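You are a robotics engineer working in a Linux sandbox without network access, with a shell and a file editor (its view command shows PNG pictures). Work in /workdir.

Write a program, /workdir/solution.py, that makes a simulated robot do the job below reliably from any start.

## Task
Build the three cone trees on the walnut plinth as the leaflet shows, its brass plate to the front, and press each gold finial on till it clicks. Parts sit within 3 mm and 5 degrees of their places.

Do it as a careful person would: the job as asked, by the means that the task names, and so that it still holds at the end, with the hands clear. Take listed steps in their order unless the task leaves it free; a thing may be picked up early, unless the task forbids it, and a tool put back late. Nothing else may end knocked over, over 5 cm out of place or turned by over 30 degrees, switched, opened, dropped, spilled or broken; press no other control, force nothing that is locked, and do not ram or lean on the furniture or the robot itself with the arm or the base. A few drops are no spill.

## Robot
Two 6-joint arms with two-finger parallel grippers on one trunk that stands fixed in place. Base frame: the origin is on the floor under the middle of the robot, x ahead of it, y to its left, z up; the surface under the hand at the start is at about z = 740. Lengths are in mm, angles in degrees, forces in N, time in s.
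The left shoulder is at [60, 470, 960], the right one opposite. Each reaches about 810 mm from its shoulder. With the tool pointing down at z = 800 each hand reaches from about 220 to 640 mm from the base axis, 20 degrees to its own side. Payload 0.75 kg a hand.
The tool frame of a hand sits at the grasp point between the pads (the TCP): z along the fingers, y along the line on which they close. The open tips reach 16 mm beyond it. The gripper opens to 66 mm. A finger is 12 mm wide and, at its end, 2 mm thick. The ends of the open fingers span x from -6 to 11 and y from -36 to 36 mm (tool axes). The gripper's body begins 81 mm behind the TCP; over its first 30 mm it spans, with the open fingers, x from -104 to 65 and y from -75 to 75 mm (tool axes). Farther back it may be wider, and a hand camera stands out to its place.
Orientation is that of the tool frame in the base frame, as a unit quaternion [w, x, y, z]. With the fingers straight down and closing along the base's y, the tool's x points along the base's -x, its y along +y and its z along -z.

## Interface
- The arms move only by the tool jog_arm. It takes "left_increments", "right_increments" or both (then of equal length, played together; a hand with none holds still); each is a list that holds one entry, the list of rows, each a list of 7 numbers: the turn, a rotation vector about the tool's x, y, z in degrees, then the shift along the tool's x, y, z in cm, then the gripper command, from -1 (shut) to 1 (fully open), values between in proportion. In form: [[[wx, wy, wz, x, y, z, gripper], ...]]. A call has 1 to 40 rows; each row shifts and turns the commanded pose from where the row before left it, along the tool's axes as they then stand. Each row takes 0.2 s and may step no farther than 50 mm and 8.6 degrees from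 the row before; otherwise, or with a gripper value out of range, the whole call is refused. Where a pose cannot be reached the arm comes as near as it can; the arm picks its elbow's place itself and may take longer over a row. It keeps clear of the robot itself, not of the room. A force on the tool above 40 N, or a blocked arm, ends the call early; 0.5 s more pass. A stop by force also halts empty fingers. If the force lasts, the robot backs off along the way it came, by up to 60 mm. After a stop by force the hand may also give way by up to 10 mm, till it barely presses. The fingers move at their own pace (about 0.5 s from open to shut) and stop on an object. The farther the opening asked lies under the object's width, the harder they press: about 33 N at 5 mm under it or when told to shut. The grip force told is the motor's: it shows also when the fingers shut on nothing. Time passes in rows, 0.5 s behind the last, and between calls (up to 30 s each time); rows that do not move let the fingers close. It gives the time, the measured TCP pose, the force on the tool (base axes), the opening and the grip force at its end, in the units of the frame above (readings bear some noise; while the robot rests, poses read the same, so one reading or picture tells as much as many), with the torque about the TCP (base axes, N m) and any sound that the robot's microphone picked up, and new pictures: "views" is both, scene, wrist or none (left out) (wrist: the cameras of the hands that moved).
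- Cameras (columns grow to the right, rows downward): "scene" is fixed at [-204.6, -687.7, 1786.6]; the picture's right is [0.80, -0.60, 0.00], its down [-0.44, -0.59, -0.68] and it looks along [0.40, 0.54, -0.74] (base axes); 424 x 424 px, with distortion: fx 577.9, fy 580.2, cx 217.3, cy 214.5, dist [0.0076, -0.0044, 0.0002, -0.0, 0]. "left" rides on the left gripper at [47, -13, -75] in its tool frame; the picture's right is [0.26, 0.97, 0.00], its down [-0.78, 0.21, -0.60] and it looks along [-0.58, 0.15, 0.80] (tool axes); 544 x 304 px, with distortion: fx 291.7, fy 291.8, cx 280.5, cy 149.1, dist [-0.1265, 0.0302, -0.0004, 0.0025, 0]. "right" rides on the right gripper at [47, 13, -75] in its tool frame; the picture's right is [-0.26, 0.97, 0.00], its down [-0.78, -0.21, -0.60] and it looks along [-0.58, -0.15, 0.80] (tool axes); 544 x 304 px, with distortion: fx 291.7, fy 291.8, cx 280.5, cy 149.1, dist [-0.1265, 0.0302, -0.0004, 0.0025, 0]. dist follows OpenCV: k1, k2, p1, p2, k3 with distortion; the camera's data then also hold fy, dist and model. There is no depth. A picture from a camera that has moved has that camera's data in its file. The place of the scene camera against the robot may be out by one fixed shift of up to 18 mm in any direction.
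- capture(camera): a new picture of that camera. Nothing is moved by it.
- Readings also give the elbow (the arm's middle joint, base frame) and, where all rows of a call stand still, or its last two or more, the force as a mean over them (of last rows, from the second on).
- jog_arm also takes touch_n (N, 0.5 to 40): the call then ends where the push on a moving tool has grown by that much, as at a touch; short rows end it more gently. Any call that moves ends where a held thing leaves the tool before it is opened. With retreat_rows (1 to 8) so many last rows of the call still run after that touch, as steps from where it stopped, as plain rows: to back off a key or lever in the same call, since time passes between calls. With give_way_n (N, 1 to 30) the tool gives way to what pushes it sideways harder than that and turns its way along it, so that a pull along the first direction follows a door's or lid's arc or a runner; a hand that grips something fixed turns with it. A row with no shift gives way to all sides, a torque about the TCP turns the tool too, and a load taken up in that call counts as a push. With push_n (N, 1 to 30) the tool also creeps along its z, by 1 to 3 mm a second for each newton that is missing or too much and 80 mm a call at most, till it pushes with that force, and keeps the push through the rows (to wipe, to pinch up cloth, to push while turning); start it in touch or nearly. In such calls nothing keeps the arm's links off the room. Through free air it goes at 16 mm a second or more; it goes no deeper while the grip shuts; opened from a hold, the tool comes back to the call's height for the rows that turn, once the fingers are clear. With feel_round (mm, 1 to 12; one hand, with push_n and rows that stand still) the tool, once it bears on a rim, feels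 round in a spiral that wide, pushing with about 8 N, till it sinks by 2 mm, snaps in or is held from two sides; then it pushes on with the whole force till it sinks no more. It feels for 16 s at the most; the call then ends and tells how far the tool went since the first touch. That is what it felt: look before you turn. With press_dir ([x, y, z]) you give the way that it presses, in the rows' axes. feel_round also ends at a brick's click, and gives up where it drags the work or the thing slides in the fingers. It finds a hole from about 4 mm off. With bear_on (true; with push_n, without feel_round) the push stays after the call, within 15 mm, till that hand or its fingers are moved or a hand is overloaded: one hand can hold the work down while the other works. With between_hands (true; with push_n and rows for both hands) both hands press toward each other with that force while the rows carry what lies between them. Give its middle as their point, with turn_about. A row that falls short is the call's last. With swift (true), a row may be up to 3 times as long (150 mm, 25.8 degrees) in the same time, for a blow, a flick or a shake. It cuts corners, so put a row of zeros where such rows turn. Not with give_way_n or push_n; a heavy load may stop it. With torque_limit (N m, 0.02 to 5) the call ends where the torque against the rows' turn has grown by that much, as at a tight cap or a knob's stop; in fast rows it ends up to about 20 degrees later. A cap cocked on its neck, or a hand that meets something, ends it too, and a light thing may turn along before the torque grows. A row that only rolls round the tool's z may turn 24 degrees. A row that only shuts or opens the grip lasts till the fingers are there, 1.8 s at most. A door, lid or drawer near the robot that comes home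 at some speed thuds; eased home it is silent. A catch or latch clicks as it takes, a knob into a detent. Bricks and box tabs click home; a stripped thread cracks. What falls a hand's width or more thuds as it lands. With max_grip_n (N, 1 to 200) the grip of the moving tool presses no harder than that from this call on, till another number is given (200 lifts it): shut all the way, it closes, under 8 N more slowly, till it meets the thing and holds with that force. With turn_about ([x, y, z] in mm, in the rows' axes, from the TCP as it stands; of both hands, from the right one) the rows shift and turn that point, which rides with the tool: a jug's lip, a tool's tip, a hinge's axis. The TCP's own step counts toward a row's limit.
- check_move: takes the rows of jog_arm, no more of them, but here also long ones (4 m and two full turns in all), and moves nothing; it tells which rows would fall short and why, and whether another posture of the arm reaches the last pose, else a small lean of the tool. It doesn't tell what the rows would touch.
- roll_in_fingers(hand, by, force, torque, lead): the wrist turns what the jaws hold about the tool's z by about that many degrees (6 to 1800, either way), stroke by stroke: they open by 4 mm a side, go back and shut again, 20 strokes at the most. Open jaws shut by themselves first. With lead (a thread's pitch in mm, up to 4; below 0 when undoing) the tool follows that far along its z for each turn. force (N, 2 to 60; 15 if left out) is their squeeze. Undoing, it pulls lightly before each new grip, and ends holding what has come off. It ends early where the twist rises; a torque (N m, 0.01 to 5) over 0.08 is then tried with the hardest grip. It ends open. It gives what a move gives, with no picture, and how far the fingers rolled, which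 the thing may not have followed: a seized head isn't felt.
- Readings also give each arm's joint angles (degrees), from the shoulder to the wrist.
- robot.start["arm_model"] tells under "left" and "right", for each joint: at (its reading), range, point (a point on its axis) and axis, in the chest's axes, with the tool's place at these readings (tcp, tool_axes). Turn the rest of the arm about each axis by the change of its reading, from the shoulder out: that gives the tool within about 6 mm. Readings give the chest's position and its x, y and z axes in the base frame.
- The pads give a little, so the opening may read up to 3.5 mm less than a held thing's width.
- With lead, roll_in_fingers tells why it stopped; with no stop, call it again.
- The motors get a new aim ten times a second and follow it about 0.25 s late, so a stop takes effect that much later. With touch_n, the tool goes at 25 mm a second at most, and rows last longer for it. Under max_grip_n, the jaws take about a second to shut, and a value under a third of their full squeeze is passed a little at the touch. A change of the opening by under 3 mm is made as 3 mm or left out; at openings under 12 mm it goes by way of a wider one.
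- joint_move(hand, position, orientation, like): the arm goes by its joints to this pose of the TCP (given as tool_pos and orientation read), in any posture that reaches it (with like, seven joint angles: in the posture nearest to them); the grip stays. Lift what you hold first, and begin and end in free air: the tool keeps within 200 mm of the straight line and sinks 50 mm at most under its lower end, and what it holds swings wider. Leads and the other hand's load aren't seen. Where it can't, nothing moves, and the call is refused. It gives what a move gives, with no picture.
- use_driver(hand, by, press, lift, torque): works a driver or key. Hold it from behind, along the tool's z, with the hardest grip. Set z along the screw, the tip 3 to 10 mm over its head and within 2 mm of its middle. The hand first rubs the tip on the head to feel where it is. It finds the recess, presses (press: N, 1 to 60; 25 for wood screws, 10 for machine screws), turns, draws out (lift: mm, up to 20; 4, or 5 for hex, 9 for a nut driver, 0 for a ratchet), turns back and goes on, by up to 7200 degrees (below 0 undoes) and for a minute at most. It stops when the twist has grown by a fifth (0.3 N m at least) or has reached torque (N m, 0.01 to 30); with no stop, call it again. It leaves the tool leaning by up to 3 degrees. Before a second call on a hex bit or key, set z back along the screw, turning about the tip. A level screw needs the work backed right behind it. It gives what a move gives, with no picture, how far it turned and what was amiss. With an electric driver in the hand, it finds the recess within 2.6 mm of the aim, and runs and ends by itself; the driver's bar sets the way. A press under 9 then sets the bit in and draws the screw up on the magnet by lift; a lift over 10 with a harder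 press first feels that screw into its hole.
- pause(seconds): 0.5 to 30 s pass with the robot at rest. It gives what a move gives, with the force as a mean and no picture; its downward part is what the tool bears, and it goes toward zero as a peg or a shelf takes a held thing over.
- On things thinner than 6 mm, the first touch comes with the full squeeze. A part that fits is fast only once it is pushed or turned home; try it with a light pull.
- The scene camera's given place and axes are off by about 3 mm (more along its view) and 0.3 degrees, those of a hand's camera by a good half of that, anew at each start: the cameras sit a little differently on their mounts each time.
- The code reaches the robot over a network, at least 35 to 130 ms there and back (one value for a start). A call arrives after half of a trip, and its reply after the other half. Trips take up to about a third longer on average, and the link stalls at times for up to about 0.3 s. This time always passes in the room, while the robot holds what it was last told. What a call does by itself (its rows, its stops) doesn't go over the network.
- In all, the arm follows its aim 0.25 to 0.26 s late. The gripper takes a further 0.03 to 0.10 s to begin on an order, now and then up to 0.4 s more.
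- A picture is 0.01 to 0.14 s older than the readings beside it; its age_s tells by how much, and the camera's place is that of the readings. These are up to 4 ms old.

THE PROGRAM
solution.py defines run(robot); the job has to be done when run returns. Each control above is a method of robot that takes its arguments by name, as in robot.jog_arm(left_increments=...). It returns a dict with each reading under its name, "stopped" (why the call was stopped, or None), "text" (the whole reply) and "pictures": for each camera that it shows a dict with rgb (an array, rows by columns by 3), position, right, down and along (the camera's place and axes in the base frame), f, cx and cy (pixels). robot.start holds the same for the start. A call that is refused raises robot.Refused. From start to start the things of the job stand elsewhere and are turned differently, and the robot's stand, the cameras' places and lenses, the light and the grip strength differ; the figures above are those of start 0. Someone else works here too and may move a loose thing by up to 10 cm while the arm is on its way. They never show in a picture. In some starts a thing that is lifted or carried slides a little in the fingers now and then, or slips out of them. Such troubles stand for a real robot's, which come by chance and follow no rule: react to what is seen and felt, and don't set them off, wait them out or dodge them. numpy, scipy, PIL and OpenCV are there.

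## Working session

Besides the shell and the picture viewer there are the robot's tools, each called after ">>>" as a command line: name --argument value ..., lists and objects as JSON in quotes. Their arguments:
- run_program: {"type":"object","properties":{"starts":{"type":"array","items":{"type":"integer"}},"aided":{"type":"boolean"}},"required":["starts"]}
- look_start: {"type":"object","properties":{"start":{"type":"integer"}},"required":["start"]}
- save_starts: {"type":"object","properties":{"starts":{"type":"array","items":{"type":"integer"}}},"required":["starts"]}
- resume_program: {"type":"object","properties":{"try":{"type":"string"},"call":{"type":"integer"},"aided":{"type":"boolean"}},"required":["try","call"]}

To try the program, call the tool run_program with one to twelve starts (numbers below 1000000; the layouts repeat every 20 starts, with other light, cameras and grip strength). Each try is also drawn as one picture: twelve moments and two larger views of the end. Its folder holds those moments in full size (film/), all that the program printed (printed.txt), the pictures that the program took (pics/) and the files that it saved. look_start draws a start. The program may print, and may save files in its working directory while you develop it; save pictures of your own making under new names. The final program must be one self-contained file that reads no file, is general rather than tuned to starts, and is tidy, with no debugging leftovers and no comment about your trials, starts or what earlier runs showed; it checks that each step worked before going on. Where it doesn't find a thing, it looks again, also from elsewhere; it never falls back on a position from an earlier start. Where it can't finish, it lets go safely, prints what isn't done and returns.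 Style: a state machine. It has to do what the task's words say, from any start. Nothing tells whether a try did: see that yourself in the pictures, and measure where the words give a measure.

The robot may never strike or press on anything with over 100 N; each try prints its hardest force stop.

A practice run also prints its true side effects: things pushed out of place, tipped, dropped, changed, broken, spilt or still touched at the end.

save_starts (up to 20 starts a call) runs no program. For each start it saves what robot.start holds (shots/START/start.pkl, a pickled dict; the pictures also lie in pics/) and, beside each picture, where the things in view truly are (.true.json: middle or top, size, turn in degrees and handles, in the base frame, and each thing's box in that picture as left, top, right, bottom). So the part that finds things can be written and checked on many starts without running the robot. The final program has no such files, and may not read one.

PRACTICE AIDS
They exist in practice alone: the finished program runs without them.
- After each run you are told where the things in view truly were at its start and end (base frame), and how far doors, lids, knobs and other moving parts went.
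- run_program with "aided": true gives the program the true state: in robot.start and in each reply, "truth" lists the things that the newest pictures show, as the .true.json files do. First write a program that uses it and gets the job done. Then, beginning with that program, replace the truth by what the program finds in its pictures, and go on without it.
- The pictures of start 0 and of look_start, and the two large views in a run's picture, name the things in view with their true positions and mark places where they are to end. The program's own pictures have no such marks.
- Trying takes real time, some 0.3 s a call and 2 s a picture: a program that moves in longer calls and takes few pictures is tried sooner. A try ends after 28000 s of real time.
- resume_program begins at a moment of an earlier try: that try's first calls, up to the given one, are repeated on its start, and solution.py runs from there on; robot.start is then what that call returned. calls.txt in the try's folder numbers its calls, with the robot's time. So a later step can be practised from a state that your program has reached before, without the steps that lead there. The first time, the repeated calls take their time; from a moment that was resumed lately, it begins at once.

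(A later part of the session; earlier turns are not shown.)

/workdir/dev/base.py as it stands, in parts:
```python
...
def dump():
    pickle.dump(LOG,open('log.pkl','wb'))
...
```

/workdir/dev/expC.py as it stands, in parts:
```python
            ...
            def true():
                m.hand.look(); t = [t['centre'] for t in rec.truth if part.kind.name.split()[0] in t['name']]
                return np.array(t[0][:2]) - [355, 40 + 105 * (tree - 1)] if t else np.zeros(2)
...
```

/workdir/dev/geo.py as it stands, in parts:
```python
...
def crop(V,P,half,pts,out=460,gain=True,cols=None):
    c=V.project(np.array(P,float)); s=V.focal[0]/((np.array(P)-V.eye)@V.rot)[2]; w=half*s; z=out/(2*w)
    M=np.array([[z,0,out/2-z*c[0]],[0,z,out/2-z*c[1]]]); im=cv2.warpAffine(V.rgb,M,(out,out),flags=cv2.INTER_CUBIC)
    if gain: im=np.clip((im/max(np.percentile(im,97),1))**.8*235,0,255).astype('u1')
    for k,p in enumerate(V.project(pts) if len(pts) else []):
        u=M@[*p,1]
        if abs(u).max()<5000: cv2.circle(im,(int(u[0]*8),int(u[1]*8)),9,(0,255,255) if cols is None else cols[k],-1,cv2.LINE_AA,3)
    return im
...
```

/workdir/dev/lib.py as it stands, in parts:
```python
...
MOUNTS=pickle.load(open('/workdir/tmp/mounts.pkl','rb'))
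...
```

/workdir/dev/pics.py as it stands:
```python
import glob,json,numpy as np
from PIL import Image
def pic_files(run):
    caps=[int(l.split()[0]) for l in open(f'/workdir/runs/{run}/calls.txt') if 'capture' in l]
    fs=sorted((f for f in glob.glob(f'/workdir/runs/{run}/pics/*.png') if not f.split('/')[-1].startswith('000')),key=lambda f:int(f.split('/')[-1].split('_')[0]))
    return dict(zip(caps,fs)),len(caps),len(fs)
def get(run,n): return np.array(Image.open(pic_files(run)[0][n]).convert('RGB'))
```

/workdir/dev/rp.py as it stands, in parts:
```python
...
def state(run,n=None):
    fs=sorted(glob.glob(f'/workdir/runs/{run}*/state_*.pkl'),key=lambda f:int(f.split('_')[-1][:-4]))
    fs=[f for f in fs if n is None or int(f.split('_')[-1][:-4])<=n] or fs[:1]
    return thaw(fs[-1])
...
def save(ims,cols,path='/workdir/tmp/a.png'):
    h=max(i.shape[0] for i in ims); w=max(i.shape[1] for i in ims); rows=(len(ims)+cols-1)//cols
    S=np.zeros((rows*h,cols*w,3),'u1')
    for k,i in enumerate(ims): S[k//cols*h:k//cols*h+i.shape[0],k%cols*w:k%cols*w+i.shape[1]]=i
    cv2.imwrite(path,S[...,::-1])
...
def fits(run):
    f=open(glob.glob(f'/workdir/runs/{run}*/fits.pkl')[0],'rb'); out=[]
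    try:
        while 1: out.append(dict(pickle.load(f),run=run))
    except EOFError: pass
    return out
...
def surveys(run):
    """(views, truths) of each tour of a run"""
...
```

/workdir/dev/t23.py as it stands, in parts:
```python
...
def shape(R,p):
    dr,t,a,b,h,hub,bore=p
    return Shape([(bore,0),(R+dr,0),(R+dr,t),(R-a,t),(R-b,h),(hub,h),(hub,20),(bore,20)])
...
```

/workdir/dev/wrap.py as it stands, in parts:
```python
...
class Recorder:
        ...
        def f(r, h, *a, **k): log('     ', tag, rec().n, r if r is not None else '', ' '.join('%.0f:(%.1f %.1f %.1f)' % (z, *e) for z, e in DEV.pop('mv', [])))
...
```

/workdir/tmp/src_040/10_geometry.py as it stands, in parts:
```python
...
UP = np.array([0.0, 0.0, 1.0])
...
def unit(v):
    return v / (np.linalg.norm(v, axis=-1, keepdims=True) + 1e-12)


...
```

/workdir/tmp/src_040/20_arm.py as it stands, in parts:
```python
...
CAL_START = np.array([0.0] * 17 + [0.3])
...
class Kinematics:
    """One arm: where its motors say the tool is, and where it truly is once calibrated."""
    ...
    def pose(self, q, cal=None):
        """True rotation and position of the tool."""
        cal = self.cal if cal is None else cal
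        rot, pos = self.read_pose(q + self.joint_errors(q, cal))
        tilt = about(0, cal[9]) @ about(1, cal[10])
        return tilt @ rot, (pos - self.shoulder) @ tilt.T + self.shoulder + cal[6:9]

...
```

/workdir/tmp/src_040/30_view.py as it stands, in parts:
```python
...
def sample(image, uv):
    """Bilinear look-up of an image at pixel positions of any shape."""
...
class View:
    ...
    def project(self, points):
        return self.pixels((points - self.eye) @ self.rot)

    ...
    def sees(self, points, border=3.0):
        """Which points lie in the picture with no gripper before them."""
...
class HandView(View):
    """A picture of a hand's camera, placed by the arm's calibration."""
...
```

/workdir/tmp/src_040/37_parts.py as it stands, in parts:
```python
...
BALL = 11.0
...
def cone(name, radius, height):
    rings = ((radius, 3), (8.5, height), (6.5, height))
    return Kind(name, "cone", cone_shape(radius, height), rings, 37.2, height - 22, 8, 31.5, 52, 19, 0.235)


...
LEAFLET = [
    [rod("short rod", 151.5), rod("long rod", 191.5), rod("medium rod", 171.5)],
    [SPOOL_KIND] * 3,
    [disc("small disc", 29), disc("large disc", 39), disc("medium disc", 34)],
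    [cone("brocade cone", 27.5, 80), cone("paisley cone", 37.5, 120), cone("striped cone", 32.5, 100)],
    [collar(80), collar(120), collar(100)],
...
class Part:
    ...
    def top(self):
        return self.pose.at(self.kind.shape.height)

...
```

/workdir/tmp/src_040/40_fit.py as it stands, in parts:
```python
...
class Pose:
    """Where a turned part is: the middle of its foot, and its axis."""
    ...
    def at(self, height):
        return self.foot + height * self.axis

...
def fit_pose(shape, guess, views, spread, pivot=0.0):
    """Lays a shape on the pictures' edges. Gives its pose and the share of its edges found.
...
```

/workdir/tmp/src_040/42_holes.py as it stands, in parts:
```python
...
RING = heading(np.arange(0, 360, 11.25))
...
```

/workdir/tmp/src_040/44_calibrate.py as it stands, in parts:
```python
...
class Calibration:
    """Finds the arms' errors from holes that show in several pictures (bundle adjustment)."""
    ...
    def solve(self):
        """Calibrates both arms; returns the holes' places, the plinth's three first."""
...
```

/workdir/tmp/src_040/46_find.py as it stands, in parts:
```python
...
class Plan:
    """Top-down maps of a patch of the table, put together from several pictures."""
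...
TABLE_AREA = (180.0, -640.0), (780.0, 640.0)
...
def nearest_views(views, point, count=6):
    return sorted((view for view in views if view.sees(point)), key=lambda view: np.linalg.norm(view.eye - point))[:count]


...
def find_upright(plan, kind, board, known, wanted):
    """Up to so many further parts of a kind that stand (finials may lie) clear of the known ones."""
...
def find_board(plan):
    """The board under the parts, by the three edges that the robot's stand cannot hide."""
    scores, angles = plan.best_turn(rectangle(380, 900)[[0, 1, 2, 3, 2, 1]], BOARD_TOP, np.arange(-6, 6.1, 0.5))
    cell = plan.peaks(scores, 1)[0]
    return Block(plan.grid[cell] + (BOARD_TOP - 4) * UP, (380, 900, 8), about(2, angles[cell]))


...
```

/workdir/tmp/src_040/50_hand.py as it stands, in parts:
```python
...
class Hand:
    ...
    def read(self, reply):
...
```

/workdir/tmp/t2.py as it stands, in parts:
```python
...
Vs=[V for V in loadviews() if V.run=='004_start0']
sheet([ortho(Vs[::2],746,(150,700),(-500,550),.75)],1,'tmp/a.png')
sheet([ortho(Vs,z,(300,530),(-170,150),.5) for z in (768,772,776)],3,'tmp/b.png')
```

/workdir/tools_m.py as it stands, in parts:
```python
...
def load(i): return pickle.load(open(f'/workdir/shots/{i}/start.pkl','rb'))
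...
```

```bash
cd /workdir && cat dev/ramps.py; grep -l RAMP runs/*/log.txt; python3 dev/ramps.py 043 2>&1 | cut -c1-250 | head -50
```

```text
import re,glob,sys
for f in sorted(glob.glob(f'/workdir/runs/{sys.argv[1]}*/log.txt')):
    print(f.split('/')[-2],end='')
    for l in open(f):
        n=lambda s:[float(x) for x in s.split()]
        m=re.match(r'RAMP (\w+) lean (\d+) q \[(.*?)\] at \[(.*?)\] (\S+)',l)
        if m: print('\n ',m[1][0]+m[2],'q3=%.0f'%n(m[3])[2],'z%.1f o%s |'%(n(m[4])[2],m[5]),end=' ')
        m=re.match(r'  STEP (\S+) \[(.*?)\] \[(.*?)\] (\S+) (\S+) (.*)wall (\S+)',l)
        if m: e=n(m[2]); print('%.0f:%.1f(%.0f,%.0f)%.0fN%s%s'%(float(m[1]),e[2],e[0],e[1],n(m[3])[2],'o'+m[4] if len(sys.argv)>2 else '','*' if 'snap' in m[6] else m[6]),end=' ')
        if '!!' in l and 'stopped' in l: print('X'+'*'*('snap' in l),end=' ')
        m=re.match(r"  SEE .*",l)
        if m: print('{'+' '.join(a[0]+t for a,t in re.findall(r"\('(\w+)', \[.*?\], (\d+)\)",l))+'}',end=' ')
    print()
runs/044_start100/log.txt
runs/044_start101/log.txt
runs/044_start103/log.txt
runs/044_start104/log.txt
runs/044_start106/log.txt
runs/044_start111/log.txt
runs/044_start114/log.txt
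runs/044_start44/log.txt
043_start100X* 
043_start101X 
043_start102
043_start103
043_start104
043_start105
043_start106X 
043_start107
043_start108
043_start109
043_start208
043_start214
```

```bash
cd /workdir && python3 dev/ramps.py 044 2>&1 | grep -v "^  w" | cut -c1-330; cat dev/expW.py; grep -h "HELD" runs/046_*/log.txt | head -5
```

```text
044_start100
  p10 q3=93 z1.5 o21.1 | 2:-0.8(1,1)8N  4:-1.7(0,1)15N* {r0 f0} 
  p55 q3=60 z2.0 o21.1 | 2:1.5(0,2)9N  4:1.2(-3,2)13N  6:-0.3(-6,2)16N* {r3 f0} {r0 f0} 
044_start101
  p10 q3=100 z1.1 o21.8 | 2:0.6(2,0)8N  4:-0.1(2,0)13N  6:-0.7(1,-1)13N  8:-2.1(0,-1)14N  10:-2.8(-0,-1)16N* {r0} 
  p54 q3=57 z0.5 o21.8 | 2:-0.1(0,-1)9N  4:-4.0(-4,0)12N  {r0 f0} {r0 f0} 
044_start103
  p25 q3=60 z1.5 o21.2 | 2:0.4(-1,0)5N  4:0.2(-1,0)10N  6:-0.2(-1,-1)11N  8:-0.3(-1,-2)13N  10:-0.3(-1,-2)17N  12:-1.3(-1,-3)16N* {r1 f1} 
  p44 q3=56 z1.2 o22.0 | 2:0.8(0,1)8N  4:0.5(-0,0)10N  6:0.4(-1,-2)12N  8:0.3(-0,-2)16N  10:0.0(-1,-3)16N  12:-1.4(-1,-4)20N* {r2} {r0} 
044_start104
  p25 q3=56 z1.0 o21.8 | 2:0.8(0,-0)6N  4:-0.1(0,0)12N* {r0 f0} 
  p10 q3=71 z0.6 o21.8 | 2:0.3(-0,1)6N  4:0.3(-0,1)10N  6:-0.1(0,1)16N  8:-3.3(-1,-2)13N  10:-3.8(-0,-2)18N  12:-6.4(-1,-3)16N  {r1} {r0} 
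044_start106
  p18 q3=62 z1.7 o21.3 | 2:1.5(-0,-0)5N  4:1.0(-0,-0)7N  6:0.9(-0,-0)13N  8:0.8(-0,-2)12N  10:0.8(-0,-2)17N  12:-2.5(-2,-4)17N  14:-17.5(-3,-6)10N  {r2 f2} {r0 f0} 
  p10 q3=84 z1.0 o21.3 | 2:0.7(-3,-0)6N  4:0.6(-2,-1)7N  6:0.6(-2,-2)10N  8:0.5(-2,-2)14N  10:0.6(-2,-2)15N  12:0.1(-2,-2)15N  14:-6.4(-3,-5)13N  {r2} {r0} 
044_start111
  p10 q3=70 z1.2 o21.3 | 2:0.8(-0,-1)4N  4:0.7(-1,-1)5N  6:0.5(-1,-2)8N  8:0.5(-1,-1)13N  10:0.6(-2,-1)13N  12:0.5(-2,-2)15N  14:0.0(-2,-2)19N  16:-1.1(-3,-2)21N* {r1} 
  p35 q3=65 z1.1 o21.3 | 2:-0.7(-1,-1)3N  4:-0.8(-1,-0)10N  6:-1.0(-1,-0)12N  8:-1.5(-2,-2)13N  10:-1.5(-2,-2)18N  12:-2.4(-3,-3)20N* {r1} {r0 f0} 
044_start114
  p18 q3=73 z0.6 o21.8 | 2:0.5(2,-0)7N  4:0.6(1,-1)11N  6:0.5(1,-1)10N  8:0.3(0,-2)13N  10:0.3(0,-2)17N  12:-2.4(-1,-4)9N  14:-5.8(-2,-5)20N  {r2 f2} {r1 f1} 
  p11 q3=94 z0.8 o21.4 | 2:0.3(0,1)7N  4:-0.2(-0,-0)10N  6:-0.5(0,0)16N  8:-1.2(-0,-1)17N  10:-1.2(-0,-1)18N  12:-2.5(-1,-2)16N* {r1 f1} {r0} 
044_start44
  p25 q3=56 z2.0 o21.6 | 2:1.5(1,0)11N  4:0.5(0,-0)10N* {r0 f0} 
  p10 q3=72 z1.2 o21.8 | 2:1.1(0,1)6N  4:1.1(0,0)8N  6:0.7(0,-1)10N  8:0.5(-0,-1)13N  10:0.5(0,-2)15N  12:-2.0(-0,-3)18N  14:-4.6(-1,-4)16N  {r2} {r0} 
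def stack(hand, K):
    Y = DEV['job'].scene.holes[K]
    return sorted((t for t in hand.reply['truth'] if np.hypot(*(t['centre'] - Y)[:2]) < 50 and t['centre'][2] > 780), key=lambda t: t['centre'][2])
def tell(hand, K, tag):
    log('   ' + tag, ' '.join('%s(%.0f,%.0f,%.0f t%d y%.0f)' % (t['name'].split()[-1][:3], *t['centre'], t['tilt'], t['yaw']) for t in stack(hand, K)))
def base(hand, K):
    T = [t for t in stack(hand, K) if 'disc' in t['name'] or 'spool' in t['name']]
    return np.mean([t['centre'] for t in T], 0) * [1, 1, 0] if T else np.zeros(3)
def real_run(robot):
    seed = int(abs(robot.start['left_tool_pos'][0] * 10 + robot.start['right_tool_pos'][1] * 10)); K = seed % 3; rng = np.random.default_rng(seed + 1)
    one_tree(K); log('TREE', K)
    _mate = Job.mate
    def mate(j):
        nxt = _mate(j); hold = j.hold; hand = hold.hand
        if hold.kind.role != 'finial': return nxt
        seat = j.scene.way_onto(K)[0].foot
        hold.sink(hold.pose().foot * [1, 1, 0] + (seat[2] + 5) * UP, seat + 2 * UP, 2.5, 2); show(K)
        place, contact = hold.tool_place(seat), hold.load.pose.at(hold.kind.grip)
        for n in range(7):
            off = 6 * heading(rng.uniform(0, 360)) * (n < 6); log('HELD', n, off)
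            try: hand.push(hold.rot, place + off, contact, [1, 2, 2, 2, 2])
            except Trouble as t:
                print('held', n, str(t)[-130:-95], hand.heard); show(K); raise Done
            tell(hand, K, 'H')
            if hand.heard: print('held', n, hand.heard)
        return nxt
    Job.mate = mate
    _choose = Job.choose
    def choose(j):
        j.scene.clicked.clear(); DEV['was'] = j.move and j.move.hand.clicked and j.move.part.kind.role == 'finial'; return _choose(j)
    Job.choose = choose
    def bear(hand, rot, pos, contact):
        hand.clicked = bool(DEV['was'])
        log('BEAR', rot[:, 1], pos + rot @ contact); show(K); hand.slide(rot, pos + 4 * UP); b0 = base(hand, K)
        n = post = 0
        while post < 14 and n < 64:
            force = 17 if hand.clicked else 2 + n // 4
            off = 7 * heading(rng.uniform(0, 360)); log('PULSE', n, force, hand.clicked, off @ rot)
            at = pos + base(hand, K) - b0
            try:
                hand.push(rot, at, contact, [1, 1.5])
                hand.push(rot, at + off, contact, force * np.array([0.5, 1, 1, 1])); tell(hand, K, 'P'); heard = hand.heard
                hand.push(rot, at, contact, [force / 2, 1, 1]); heard += hand.heard
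                hand.slide(rot, at + 5 * UP, free=False); tell(hand, K, 'R'); heard += hand.heard
            except Trouble as t:
                print(n, force, hand.clicked, str(t)[-130:-85], hand.heard); tell(hand, K, 'X')
                if 'thud' in hand.heard or 'at 4' not in str(t): raise Done
                hand.slide(rot, at + 4 * UP); heard = ''
            if heard: print(n, force, heard)
            n += 1; post += hand.clicked
        raise Done
    Hand.bear_down = bear
    try: Job(robot).run()
    except Done: pass
HELD 0 [5.6 2.1 0. ]
HELD 1 [ 0.9 -5.9  0. ]
HELD 2 [4.5 4.  0. ]
HELD 3 [-2.9 -5.2  0. ]
HELD 4 [-5.3 -2.9  0. ]
```

```bash
cd /workdir; cat > tmp/sup3.py <<'E'
import pickle,glob,collections,numpy as np
D=collections.defaultdict(list)
for d in sorted(glob.glob('runs/03[1-9]_*')+glob.glob('runs/04[1-6]_*')):
    try: f=open(d+'/fits.pkl','rb')
    except: continue
    while 1:
        try: r=pickle.load(f)
        except EOFError: break
        if r['name']=='finial' and r['who'] in('see_placed','press','measured') and r['support']>.33:
            z=r['pose'][0][2]-774-39; z=z-20*round(z/20)
            D[r['who']].append((z,np.degrees(np.arccos(r['pose'][1][2])),d[5:],r['n']))
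for k,v in D.items():
    print(k,len(v),np.percentile([x[0] for x in v],[0,1,5,50,95,99,100]).round(1),np.percentile([x[1] for x in v],[50,95,99,100]).round(1))
    print([(round(x[0],1),round(x[1]),*x[2:]) for x in sorted(v)[-6:]])
E
python3 tmp/sup3.py; grep PLINTH_TOP src/4*.py | head -3; cat runs/040_start210/printed.txt | head -5
```

```text
see_placed 222 [-3.8 -0.4  0.   1.   2.3  3.5  3.9] [0.7 2.2 2.9 3.1]
[(np.float64(2.6), 1, '037_start111', 278), (np.float64(2.9), 0, '044_start101', 356), (np.float64(3.0), 1, '039_start112', 837), (np.float64(3.6), 1, '044_start106', 330), (np.float64(3.7), 0, '044_start44', 289), (np.float64(3.9), 1, '044_start100', 256)]
press 129 [-0.3  0.1  0.6  1.4  2.1  2.4  2.6] [0.6 1.9 2.3 4.6]
[(np.float64(2.2), 1, '039_start118', 891), (np.float64(2.2), 0, '045_start208', 423), (np.float64(2.3), 0, '045_start210', 211), (np.float64(2.3), 0, '046_start101', 366), (np.float64(2.4), 0, '045_start208', 247), (np.float64(2.6), 1, '039_start112', 841)]
measured 86 [-0.2  0.1  0.3  0.6  0.9  0.9  1. ] [0.  0.  0.1 0.1]
[(np.float64(0.9), 0, '039_start101', 1013), (np.float64(0.9), 0, '031_start113', 933), (np.float64(0.9), 0, '031_start113', 1033), (np.float64(0.9), 0, '039_start115', 1022), (np.float64(0.9), 0, '039_start118', 1089), (np.float64(1.0), 0, '031_start113', 1091)]
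src/44_calibrate.py:PLINTH_TOP = 774.0
src/44_calibrate.py:HOLE_LEVELS = np.array([766.0, PLINTH_TOP, 780.0, 826.0, 846.0, 866.0])
src/44_calibrate.py:            spots = eyes + rays * ((PLINTH_TOP - eyes[:, 2]) / rays[:, 2])[:, None]
trouble: the small disc is no longer where it was
trouble: the tree was not seen
trouble: the tree was not seen
trouble: the tree was not seen
trouble: the tree was not seen
```

```bash
cd /workdir && sort runs/040_start210/printed.txt | uniq -c; grep -n -i "snap\|click\|thud\|stop" runs/040_start210/calls.txt | head; python3 - <<'E'
import sys; sys.path.insert(0,'dev')
from pics import *
import cv2
m,a,b=pic_files('040_start210')
ks=sorted(m)
first=[i for i,k in enumerate(ks[:-22]) if all('left' in m[x] for x in ks[i:i+11]) and all('right' in m[x] for x in ks[i+11:i+20])]
print([(i,ks[i]) for i in first])
i=first[3]
sel=ks[i-12:i]
ims=[get('040_start210',k) for k in sel]
for im,k in zip(ims,sel): cv2.putText(im,str(k),(5,20),0,0.7,(0,255,0),2)
Image.fromarray(np.vstack([np.hstack(ims[i:i+3]) for i in range(0,len(ims),3)])).save('tmp/a.png')
E
```

```text
      1 not done: the middle tree's finial has not clicked
      1 trouble: the small disc is no longer where it was
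     16 trouble: the tree was not seen
[(0, 4), (29, 89), (68, 388), (103, 537), (189, 971), (211, 1017), (233, 1063), (255, 1109), (277, 1155), (299, 1201), (321, 1247), (343, 1293), (365, 1339), (387, 1385), (409, 1431), (431, 1547), (453, 1595), (475, 1643), (497, 1691), (519, 1739)]
```

View /workdir/tmp/a.png

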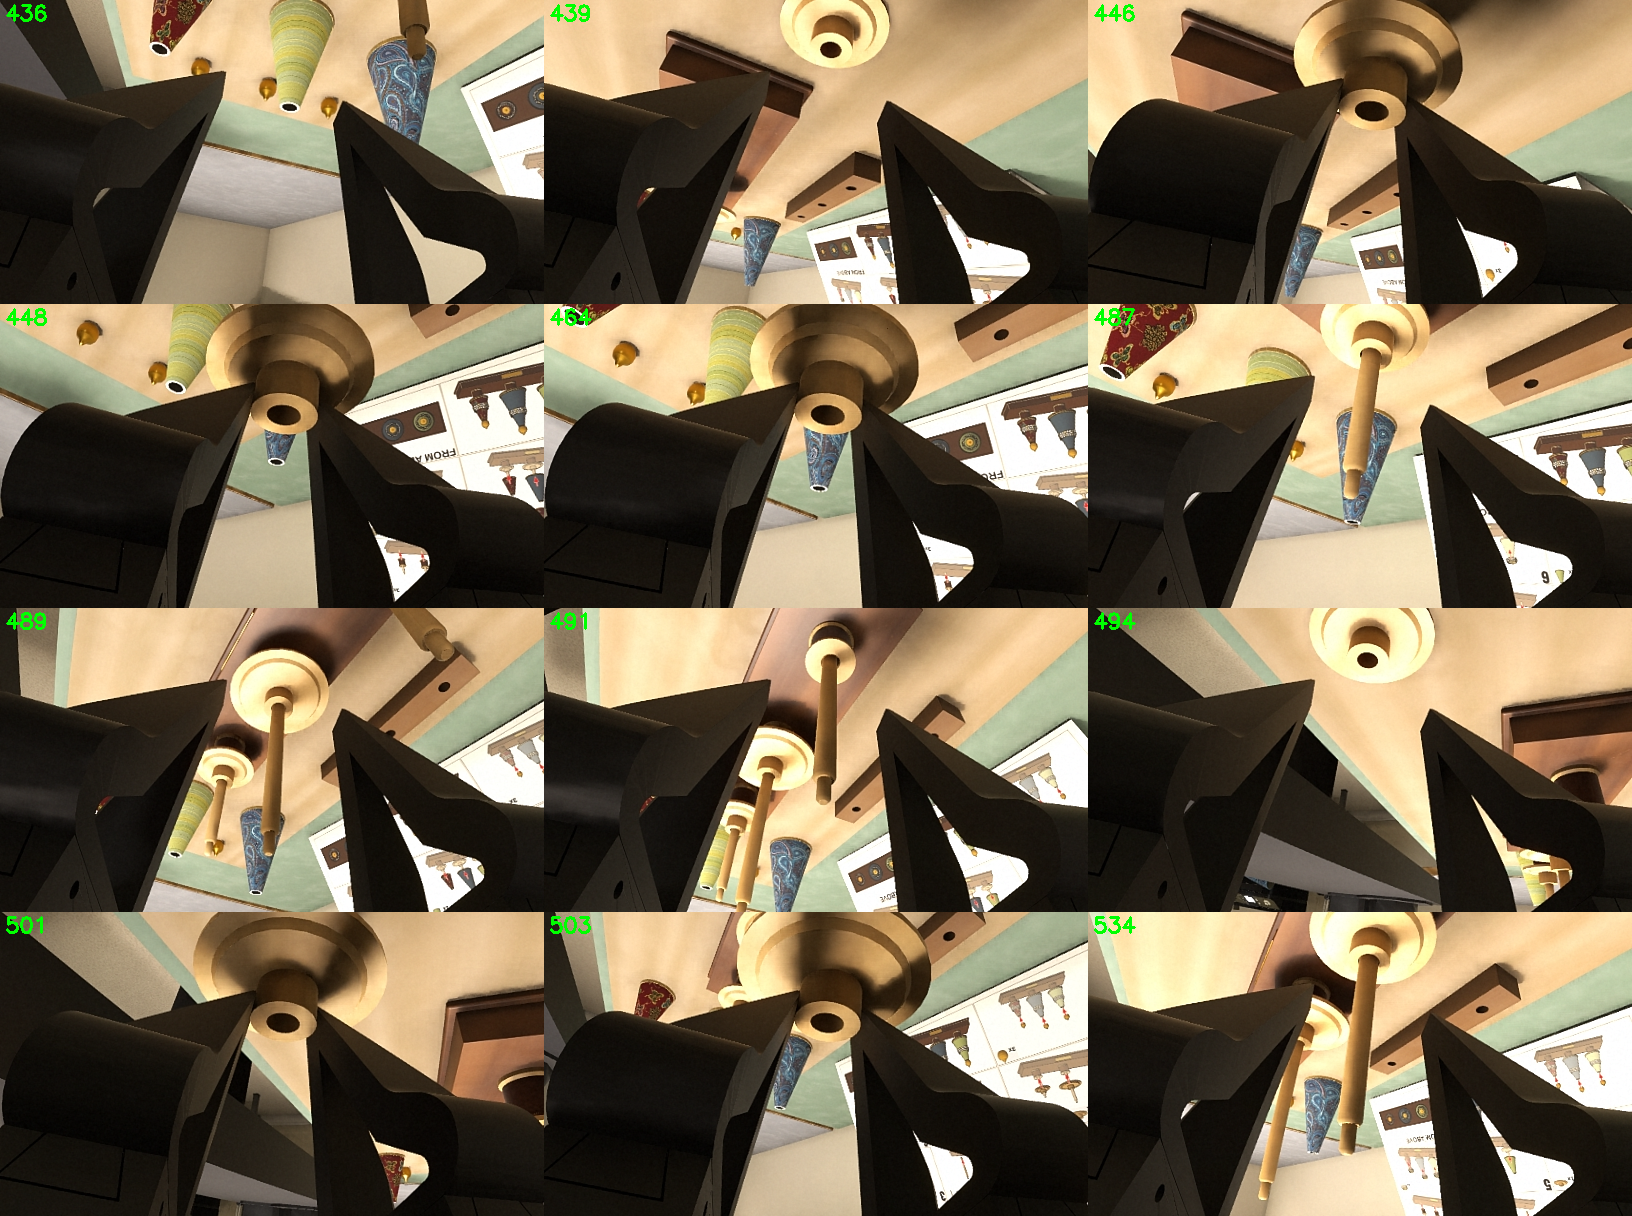

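```bash
cd /workdir && python3 - <<'E'
import sys; sys.path.insert(0,'dev')
from pics import *
import cv2
m,a,b=pic_files('040_start210')
ks=sorted(m)
sel=ks[189-28:189]
ims=[get('040_start210',k)[:200,170:390].copy() for k in sel]
for im,k in zip(ims,sel): cv2.putText(im,str(k),(5,195),0,0.6,(0,255,0),2)
Image.fromarray(np.vstack([np.hstack(ims[i:i+7]) for i in range(0,len(ims),7)])).save('tmp/a.png')
E
```

```text
(no output)
```

View /workdir/tmp/a.png

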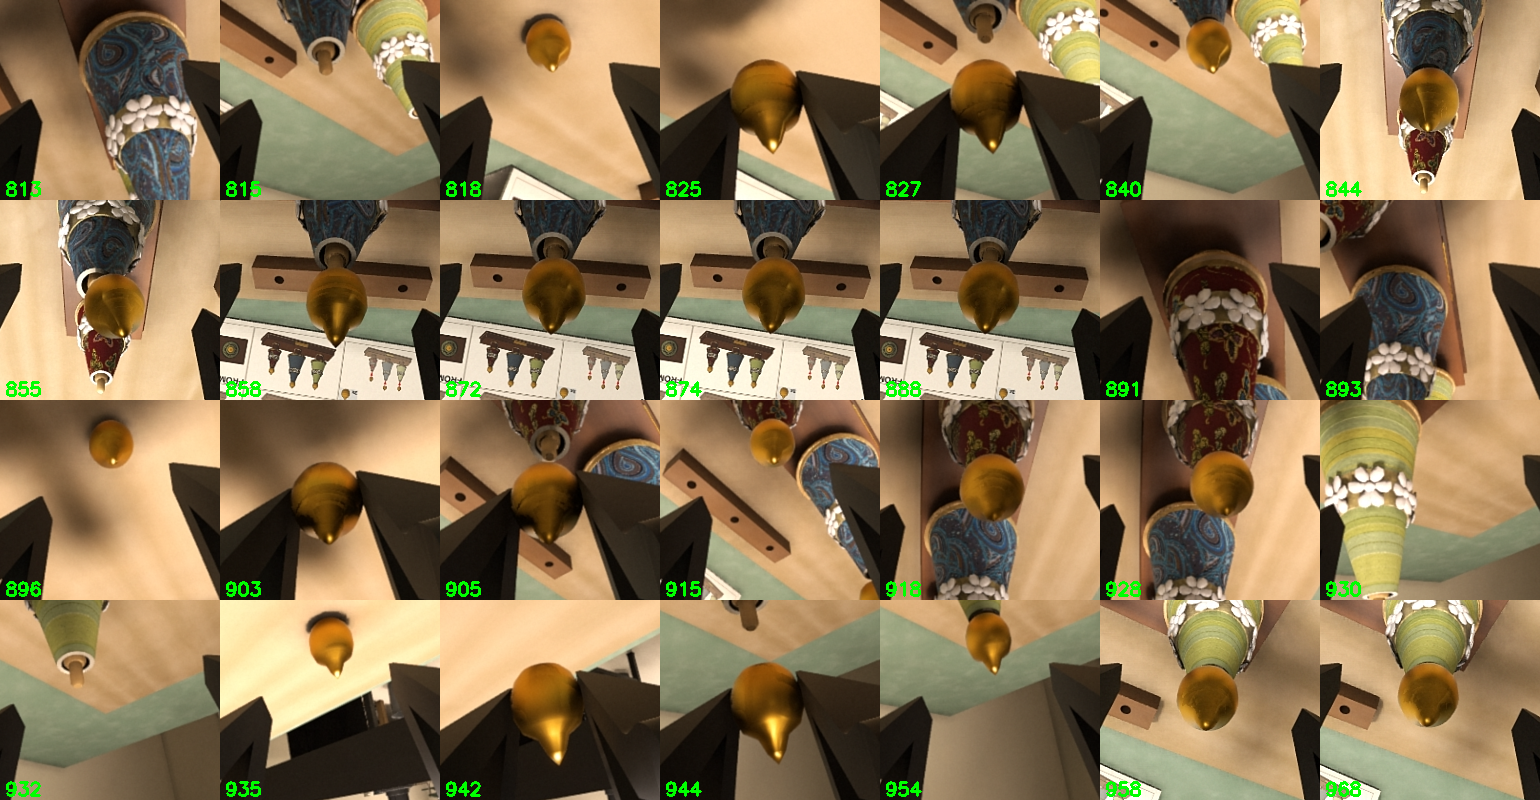

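```bash
cd /workdir && nproc; free -g | head -2; cat > tmp/ver.py <<'E'
exec(open('/workdir/dev/rp.py').read())
import collections
def collar_ratio(cone, views):
    heights = np.arange(-54.0, -8)
    points = cone.top() + (10.5 - cone.kind.taper * heights)[:, None, None] * RING + heights[:, None, None] * UP
    whites, counts = np.zeros(len(heights)), np.zeros(len(heights))
    for view in views:
        seen = view.sees(points) & (RING @ unit((view.eye - cone.top()) * [1, 1, 0]) > 0.5)
        whites += (sample(view.light, view.project(points)).min(-1) * seen).sum(1)
        counts += seen.sum(1)
    whites, counts = (np.convolve(sums, np.ones(10), "valid") for sums in (whites, counts))
    bands, enough = whites / np.maximum(counts, 1), counts > 30
    steps = (bands[:-10] - bands[10:]) * enough[:-10] * enough[10:]
    rim = steps.argmax()
    return steps[rim]/(bands[rim]+.01)
out=[]
for d in sys.argv[2:]:
    run=d.split('/')[-1]
    try: SV=surveys(run)
    except Exception as e: print(run,e); continue
    ns=sorted(int(f.split('_')[-1][:-4]) for f in glob.glob(d+'/state_*.pkl'))
    for views,tr,n0 in SV:
        nx=[n for n in ns if n0<n<n0+70]
        if not nx: continue
        sc=state(run,nx[0])['scene']
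        for tree,parts in enumerate(sc.trees):
            for i in range(6):
                present=i<len(parts)
                if present and i<len(parts)-1 and i<3: continue
                kind=LEAFLET[i][tree]; pose=Pose(sc.holes[tree]+kind.seat*UP)
                vs=nearest_views(views,pose.at(kind.grip),8)
                if i==4:
                    ck=LEAFLET[3][tree]; s=collar_ratio(parts[3] if len(parts)>3 else Part(ck,Pose(sc.holes[tree]+ck.seat*UP)),vs)
                else: s=fit_pose(kind.shape,pose,vs,(2.2,2.2,.5,.2,.2,0),kind.shape.height)[1]
                out.append((kind.role,present,s,run,n0,tree,len(parts)))
pickle.dump(out,open(sys.argv[1],'wb'))
E
(timeout 560 python3 tmp/ver.py tmp/ver1.pkl runs/031_* runs/043_start10[0-3] > tmp/v1.txt 2>&1 &) ; timeout 560 python3 tmp/ver.py tmp/ver2.pkl runs/039_* runs/046_start105 runs/028_* > tmp/v2.txt 2>&1; sleep 5; cat tmp/v1.txt tmp/v2.txt; ls tmp/ver*.pkl
```

```text
2
               total        used        free      shared  buff/cache   available
Mem:               3           0           3           0           0           3
tmp/ver1.pkl
tmp/ver2.pkl
```

```bash
cd /workdir && python3 - <<'E'
import pickle,numpy as np
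O=pickle.load(open('tmp/ver1.pkl','rb'))+pickle.load(open('tmp/ver2.pkl','rb'))
for role in 'rod spool disc cone collar finial'.split():
    P=sorted((o[2],o[3][:3]+o[3][9:],*o[4:]) for o in O if o[0]==role and o[1]); A=sorted(((o[2],o[3][:3]+o[3][9:],*o[4:]) for o in O if o[0]==role and not o[1]),reverse=True)
    f=lambda L:' '.join('%.2f(%s@%d t%d n%d)'%x for x in L[:6])
    print(role,len(P),len(A)); print('  present',f(P),'med %.2f'%np.median([p[0] for p in P])); print('  absent ',f(A),'med %.2f'%np.median([p[0] for p in A]))
E
```

```text
rod 7 78
  present 0.47(031114@273 t0 n1) 0.52(039119@292 t1 n1) 0.54(039118@175 t1 n1) 0.55(039118@175 t2 n1) 0.55(031111@267 t1 n1) 0.55(039118@175 t0 n1) med 0.55
  absent  0.15(046105@576 t2 n0) 0.11(028116@4 t2 n0) 0.10(031113@4 t2 n0) 0.10(031108@4 t0 n0) 0.10(031114@4 t0 n0) 0.10(043100@4 t0 n0) med 0.07
spool 11 85
  present 0.60(046105@458 t1 n2) 0.62(039115@385 t2 n2) 0.63(031111@267 t0 n2) 0.63(031109@367 t1 n2) 0.64(031111@267 t2 n2) 0.65(039119@292 t0 n2) med 0.65
  absent  0.08(039118@175 t0 n1) 0.07(046105@271 t1 n1) 0.06(046105@458 t2 n0) 0.06(046105@576 t2 n0) 0.06(031113@4 t2 n0) 0.06(031114@273 t0 n1) med 0.04
disc 57 96
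  present 0.48(039101@596 t2 n3) 0.49(031108@524 t2 n3) 0.51(039101@596 t0 n3) 0.52(039117@575 t2 n3) 0.53(031108@524 t0 n3) 0.53(039101@506 t0 n3) med 0.58
  absent  0.14(039119@292 t0 n2) 0.14(039115@385 t0 n2) 0.13(031111@267 t0 n2) 0.09(031111@267 t2 n2) 0.09(031114@273 t2 n2) 0.09(039119@292 t2 n2) med 0.04
cone 96 153
  present 0.04(031106@1096 t0 n5) 0.30(031106@1096 t2 n5) 0.33(031111@964 t2 n6) 0.34(031106@845 t2 n5) 0.35(039117@1010 t2 n6) 0.36(031108@917 t2 n6) med 0.47
  absent  0.29(039112@456 t0 n3) 0.29(039103@593 t1 n3) 0.28(039103@593 t0 n3) 0.28(039118@579 t0 n3) 0.28(031107@504 t2 n3) 0.28(039117@475 t0 n3) med 0.06
collar 93 156
  present -0.03(031106@1096 t0 n5) 0.33(031106@1096 t2 n5) 0.40(031106@845 t2 n5) 0.65(039101@1045 t2 n6) 0.66(039101@969 t2 n6) 0.66(031109@860 t2 n5) med 0.77
  absent  0.44(039118@579 t2 n3) 0.38(039101@506 t2 n3) 0.32(039119@606 t2 n3) 0.32(031100@479 t1 n3) 0.31(039115@385 t1 n3) 0.29(039118@579 t0 n3) med 0.07
finial 85 164
  present 0.52(031108@1035 t2 n6) 0.54(031100@1028 t0 n6) 0.55(031108@917 t2 n6) 0.55(039103@1000 t2 n6) 0.56(031100@864 t0 n6) 0.57(031108@917 t0 n6) med 0.67
  absent  0.23(031109@860 t1 n5) 0.21(031109@860 t0 n5) 0.21(039101@596 t1 n4) 0.21(031109@621 t0 n4) 0.21(039117@575 t1 n4) 0.20(031106@845 t0 n5) med 0.08
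```

```bash
cd /workdir && cat > dev/finalviews.py <<'E'
exec(open('/workdir/dev/rp.py').read())
from pics import *
def pic(run,m,k):
    d=json.load(open(m[k][:-4]+'.json')); d['rgb']=np.array(Image.open(m[k]).convert('RGB')); return d
def final_surveys(run):
    m,_,_=pic_files(run); ks=sorted(m); side=lambda k:'left' if 'left' in m[k].split('/')[-1] else 'right'
    K={h:Kinematics(1 if h=='right' else -1) for h in MOUNTS}
    for h in K: K[h].mount=MOUNTS[h]; K[h].cal=CAL_START.copy()
    first=[i for i in range(len(ks)-21) if all(side(x)=='left' for x in ks[i:i+11]) and all(side(x)=='right' for x in ks[i+11:i+22]) and ks[i+21]-ks[i]<60]
    mk=lambda k,o=66:HandView(pic(run,m,k),K[side(k)],o)
    V=[mk(k) for k in ks[:22]]; holes=Calibration(V).solve()
    return [ks[i:i+22] for i in first],mk,holes
E
cat > tmp/t212b.py <<'E'
exec(open('/workdir/dev/finalviews.py').read())
SV,mk,holes=final_surveys('040_start212'); print(holes)
kind=LEAFLET[5][0]
for ks in SV:
    if 950<ks[0]<1250: continue
    plan=Plan([mk(k,66 if k<50 else 44) for k in ks],*TABLE_AREA); board=find_board(plan)
    print(ks[0],[(p.pose.at(BALL).round(),p.pose.axis.round(1)) for p in find_upright(plan,kind,board,[],3)])
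E
python3 tmp/t212b.py
```

```text
[array([ 351.45, -113.25,  774.01]), array([351.29,  -8.32, 774.  ]), array([351.05,  96.75, 773.88]), array([442.21, -35.14, 779.69]), array([373.88, 207.76, 766.24]), array([265.91, 210.58, 766.18]), array([270.31, -39.48, 779.82]), array([503.83, 270.92, 766.08]), array([225.85,  91.41, 779.77]), array([ 351.81, -263.32,  846.1 ]), array([ 237.12, -263.5 ,  826.17]), array([ 472.09, -262.98,  866.15]), array([485.43, -79.22, 773.86])]
4 [(array([ 262., -378.,  757.]), array([-0.,  0.,  1.])), (array([ 352., -378.,  757.]), array([0., 0., 1.]))]
573 [(array([ 260., -379.,  757.]), array([0., 0., 1.])), (array([ 350., -379.,  757.]), array([0., 0., 1.])), (array([ 430., -367.,  757.]), array([-0.8, -0.6,  0. ]))]
853 [(array([ 260., -379.,  757.]), array([0., 0., 1.])), (array([ 350., -379.,  757.]), array([-0.,  0.,  1.]))]
910 [(array([ 350., -379.,  757.]), array([0., 0., 1.])), (array([ 430., -367.,  757.]), array([-0.8, -0.6, -0. ])), (array([ 260., -378.,  757.]), array([-0., -0.,  1.]))]
1252 [(array([ 260., -379.,  757.]), array([0., 0., 1.])), (array([ 350., -379.,  757.]), array([-0.,  0.,  1.])), (array([ 430., -367.,  757.]), array([-0.8, -0.6,  0. ]))]
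1309 [(array([ 260., -379.,  757.]), array([-0.,  0.,  1.])), (array([ 350., -379.,  757.]), array([-0.,  0.,  1.]))]
1412 [(array([ 314., -403.,  757.]), array([-0.,  0.,  1.])), (array([ 417., -372.,  757.]), array([-0.8, -0.5,  0. ]))]
1469 [(array([ 314., -403.,  757.]), array([-0.,  0.,  1.])), (array([ 418., -371.,  757.]), array([-0.8, -0.6, -0. ]))]
1526 [(array([ 314., -403.,  757.]), array([0., 0., 1.]))]
1657 []
1740 []
1815 []
1890 []
```

```bash
cd /workdir && python3 - <<'E'
import json,glob
for f in glob.glob('shots/12/pics/*scene.true.json'):
    d=json.load(open(f)); d=d if isinstance(d,list) else d.get('things',d)
    for t in d: print(t['name'],t.get('centre'),t.get('tilt'))
E
cat > tmp/t212c.py <<'E'
exec(open('/workdir/dev/finalviews.py').read())
run='040_start212'
SV,mk,holes=final_surveys(run); m,_,_=pic_files(run)
P=np.array([425,-372,757.]); ims=[]
for k in sorted(m):
    if k>600 and not 1350<k<1560 or 'left' in m[k].split('/')[-1]: continue
    V=mk(k,44)
    if V.sees(P) and np.linalg.norm(V.eye-P)<380:
        im=crop(V,P,45,[],200); cv2.putText(im,str(k),(5,15),0,0.6,(0,255,0),2); ims.append(im)
print(len(ims)); save(ims[:40],8)
E
python3 tmp/t212c.py
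```

```text
medium rod [490.0, -80.0, 832.0] 0
wooden spool [230.0, 90.0, 763.0] 0
medium disc [270.0, 209.0, 756.0] 0
striped tree cone [355.0, -265.0, 796.0] 0
daisy collar [472.0, 365.0, 756.0] 0
long rod [490.0, 60.0, 842.0] 0
wooden spool [446.0, -37.0, 763.0] 0
large disc [508.0, 269.0, 756.0] 0
paisley tree cone [475.0, -265.0, 806.0] 0
daisy collar [368.0, 428.0, 756.0] 0
short rod [490.0, -10.0, 822.0] 0
wooden spool [274.0, -41.0, 763.0] 0
small disc [378.0, 206.0, 756.0] 0
brocade tree cone [240.0, -265.0, 786.0] 0
daisy collar [267.0, 398.0, 756.0] 0
gold finial [432.0, -371.0, 757.0] 90
3
```

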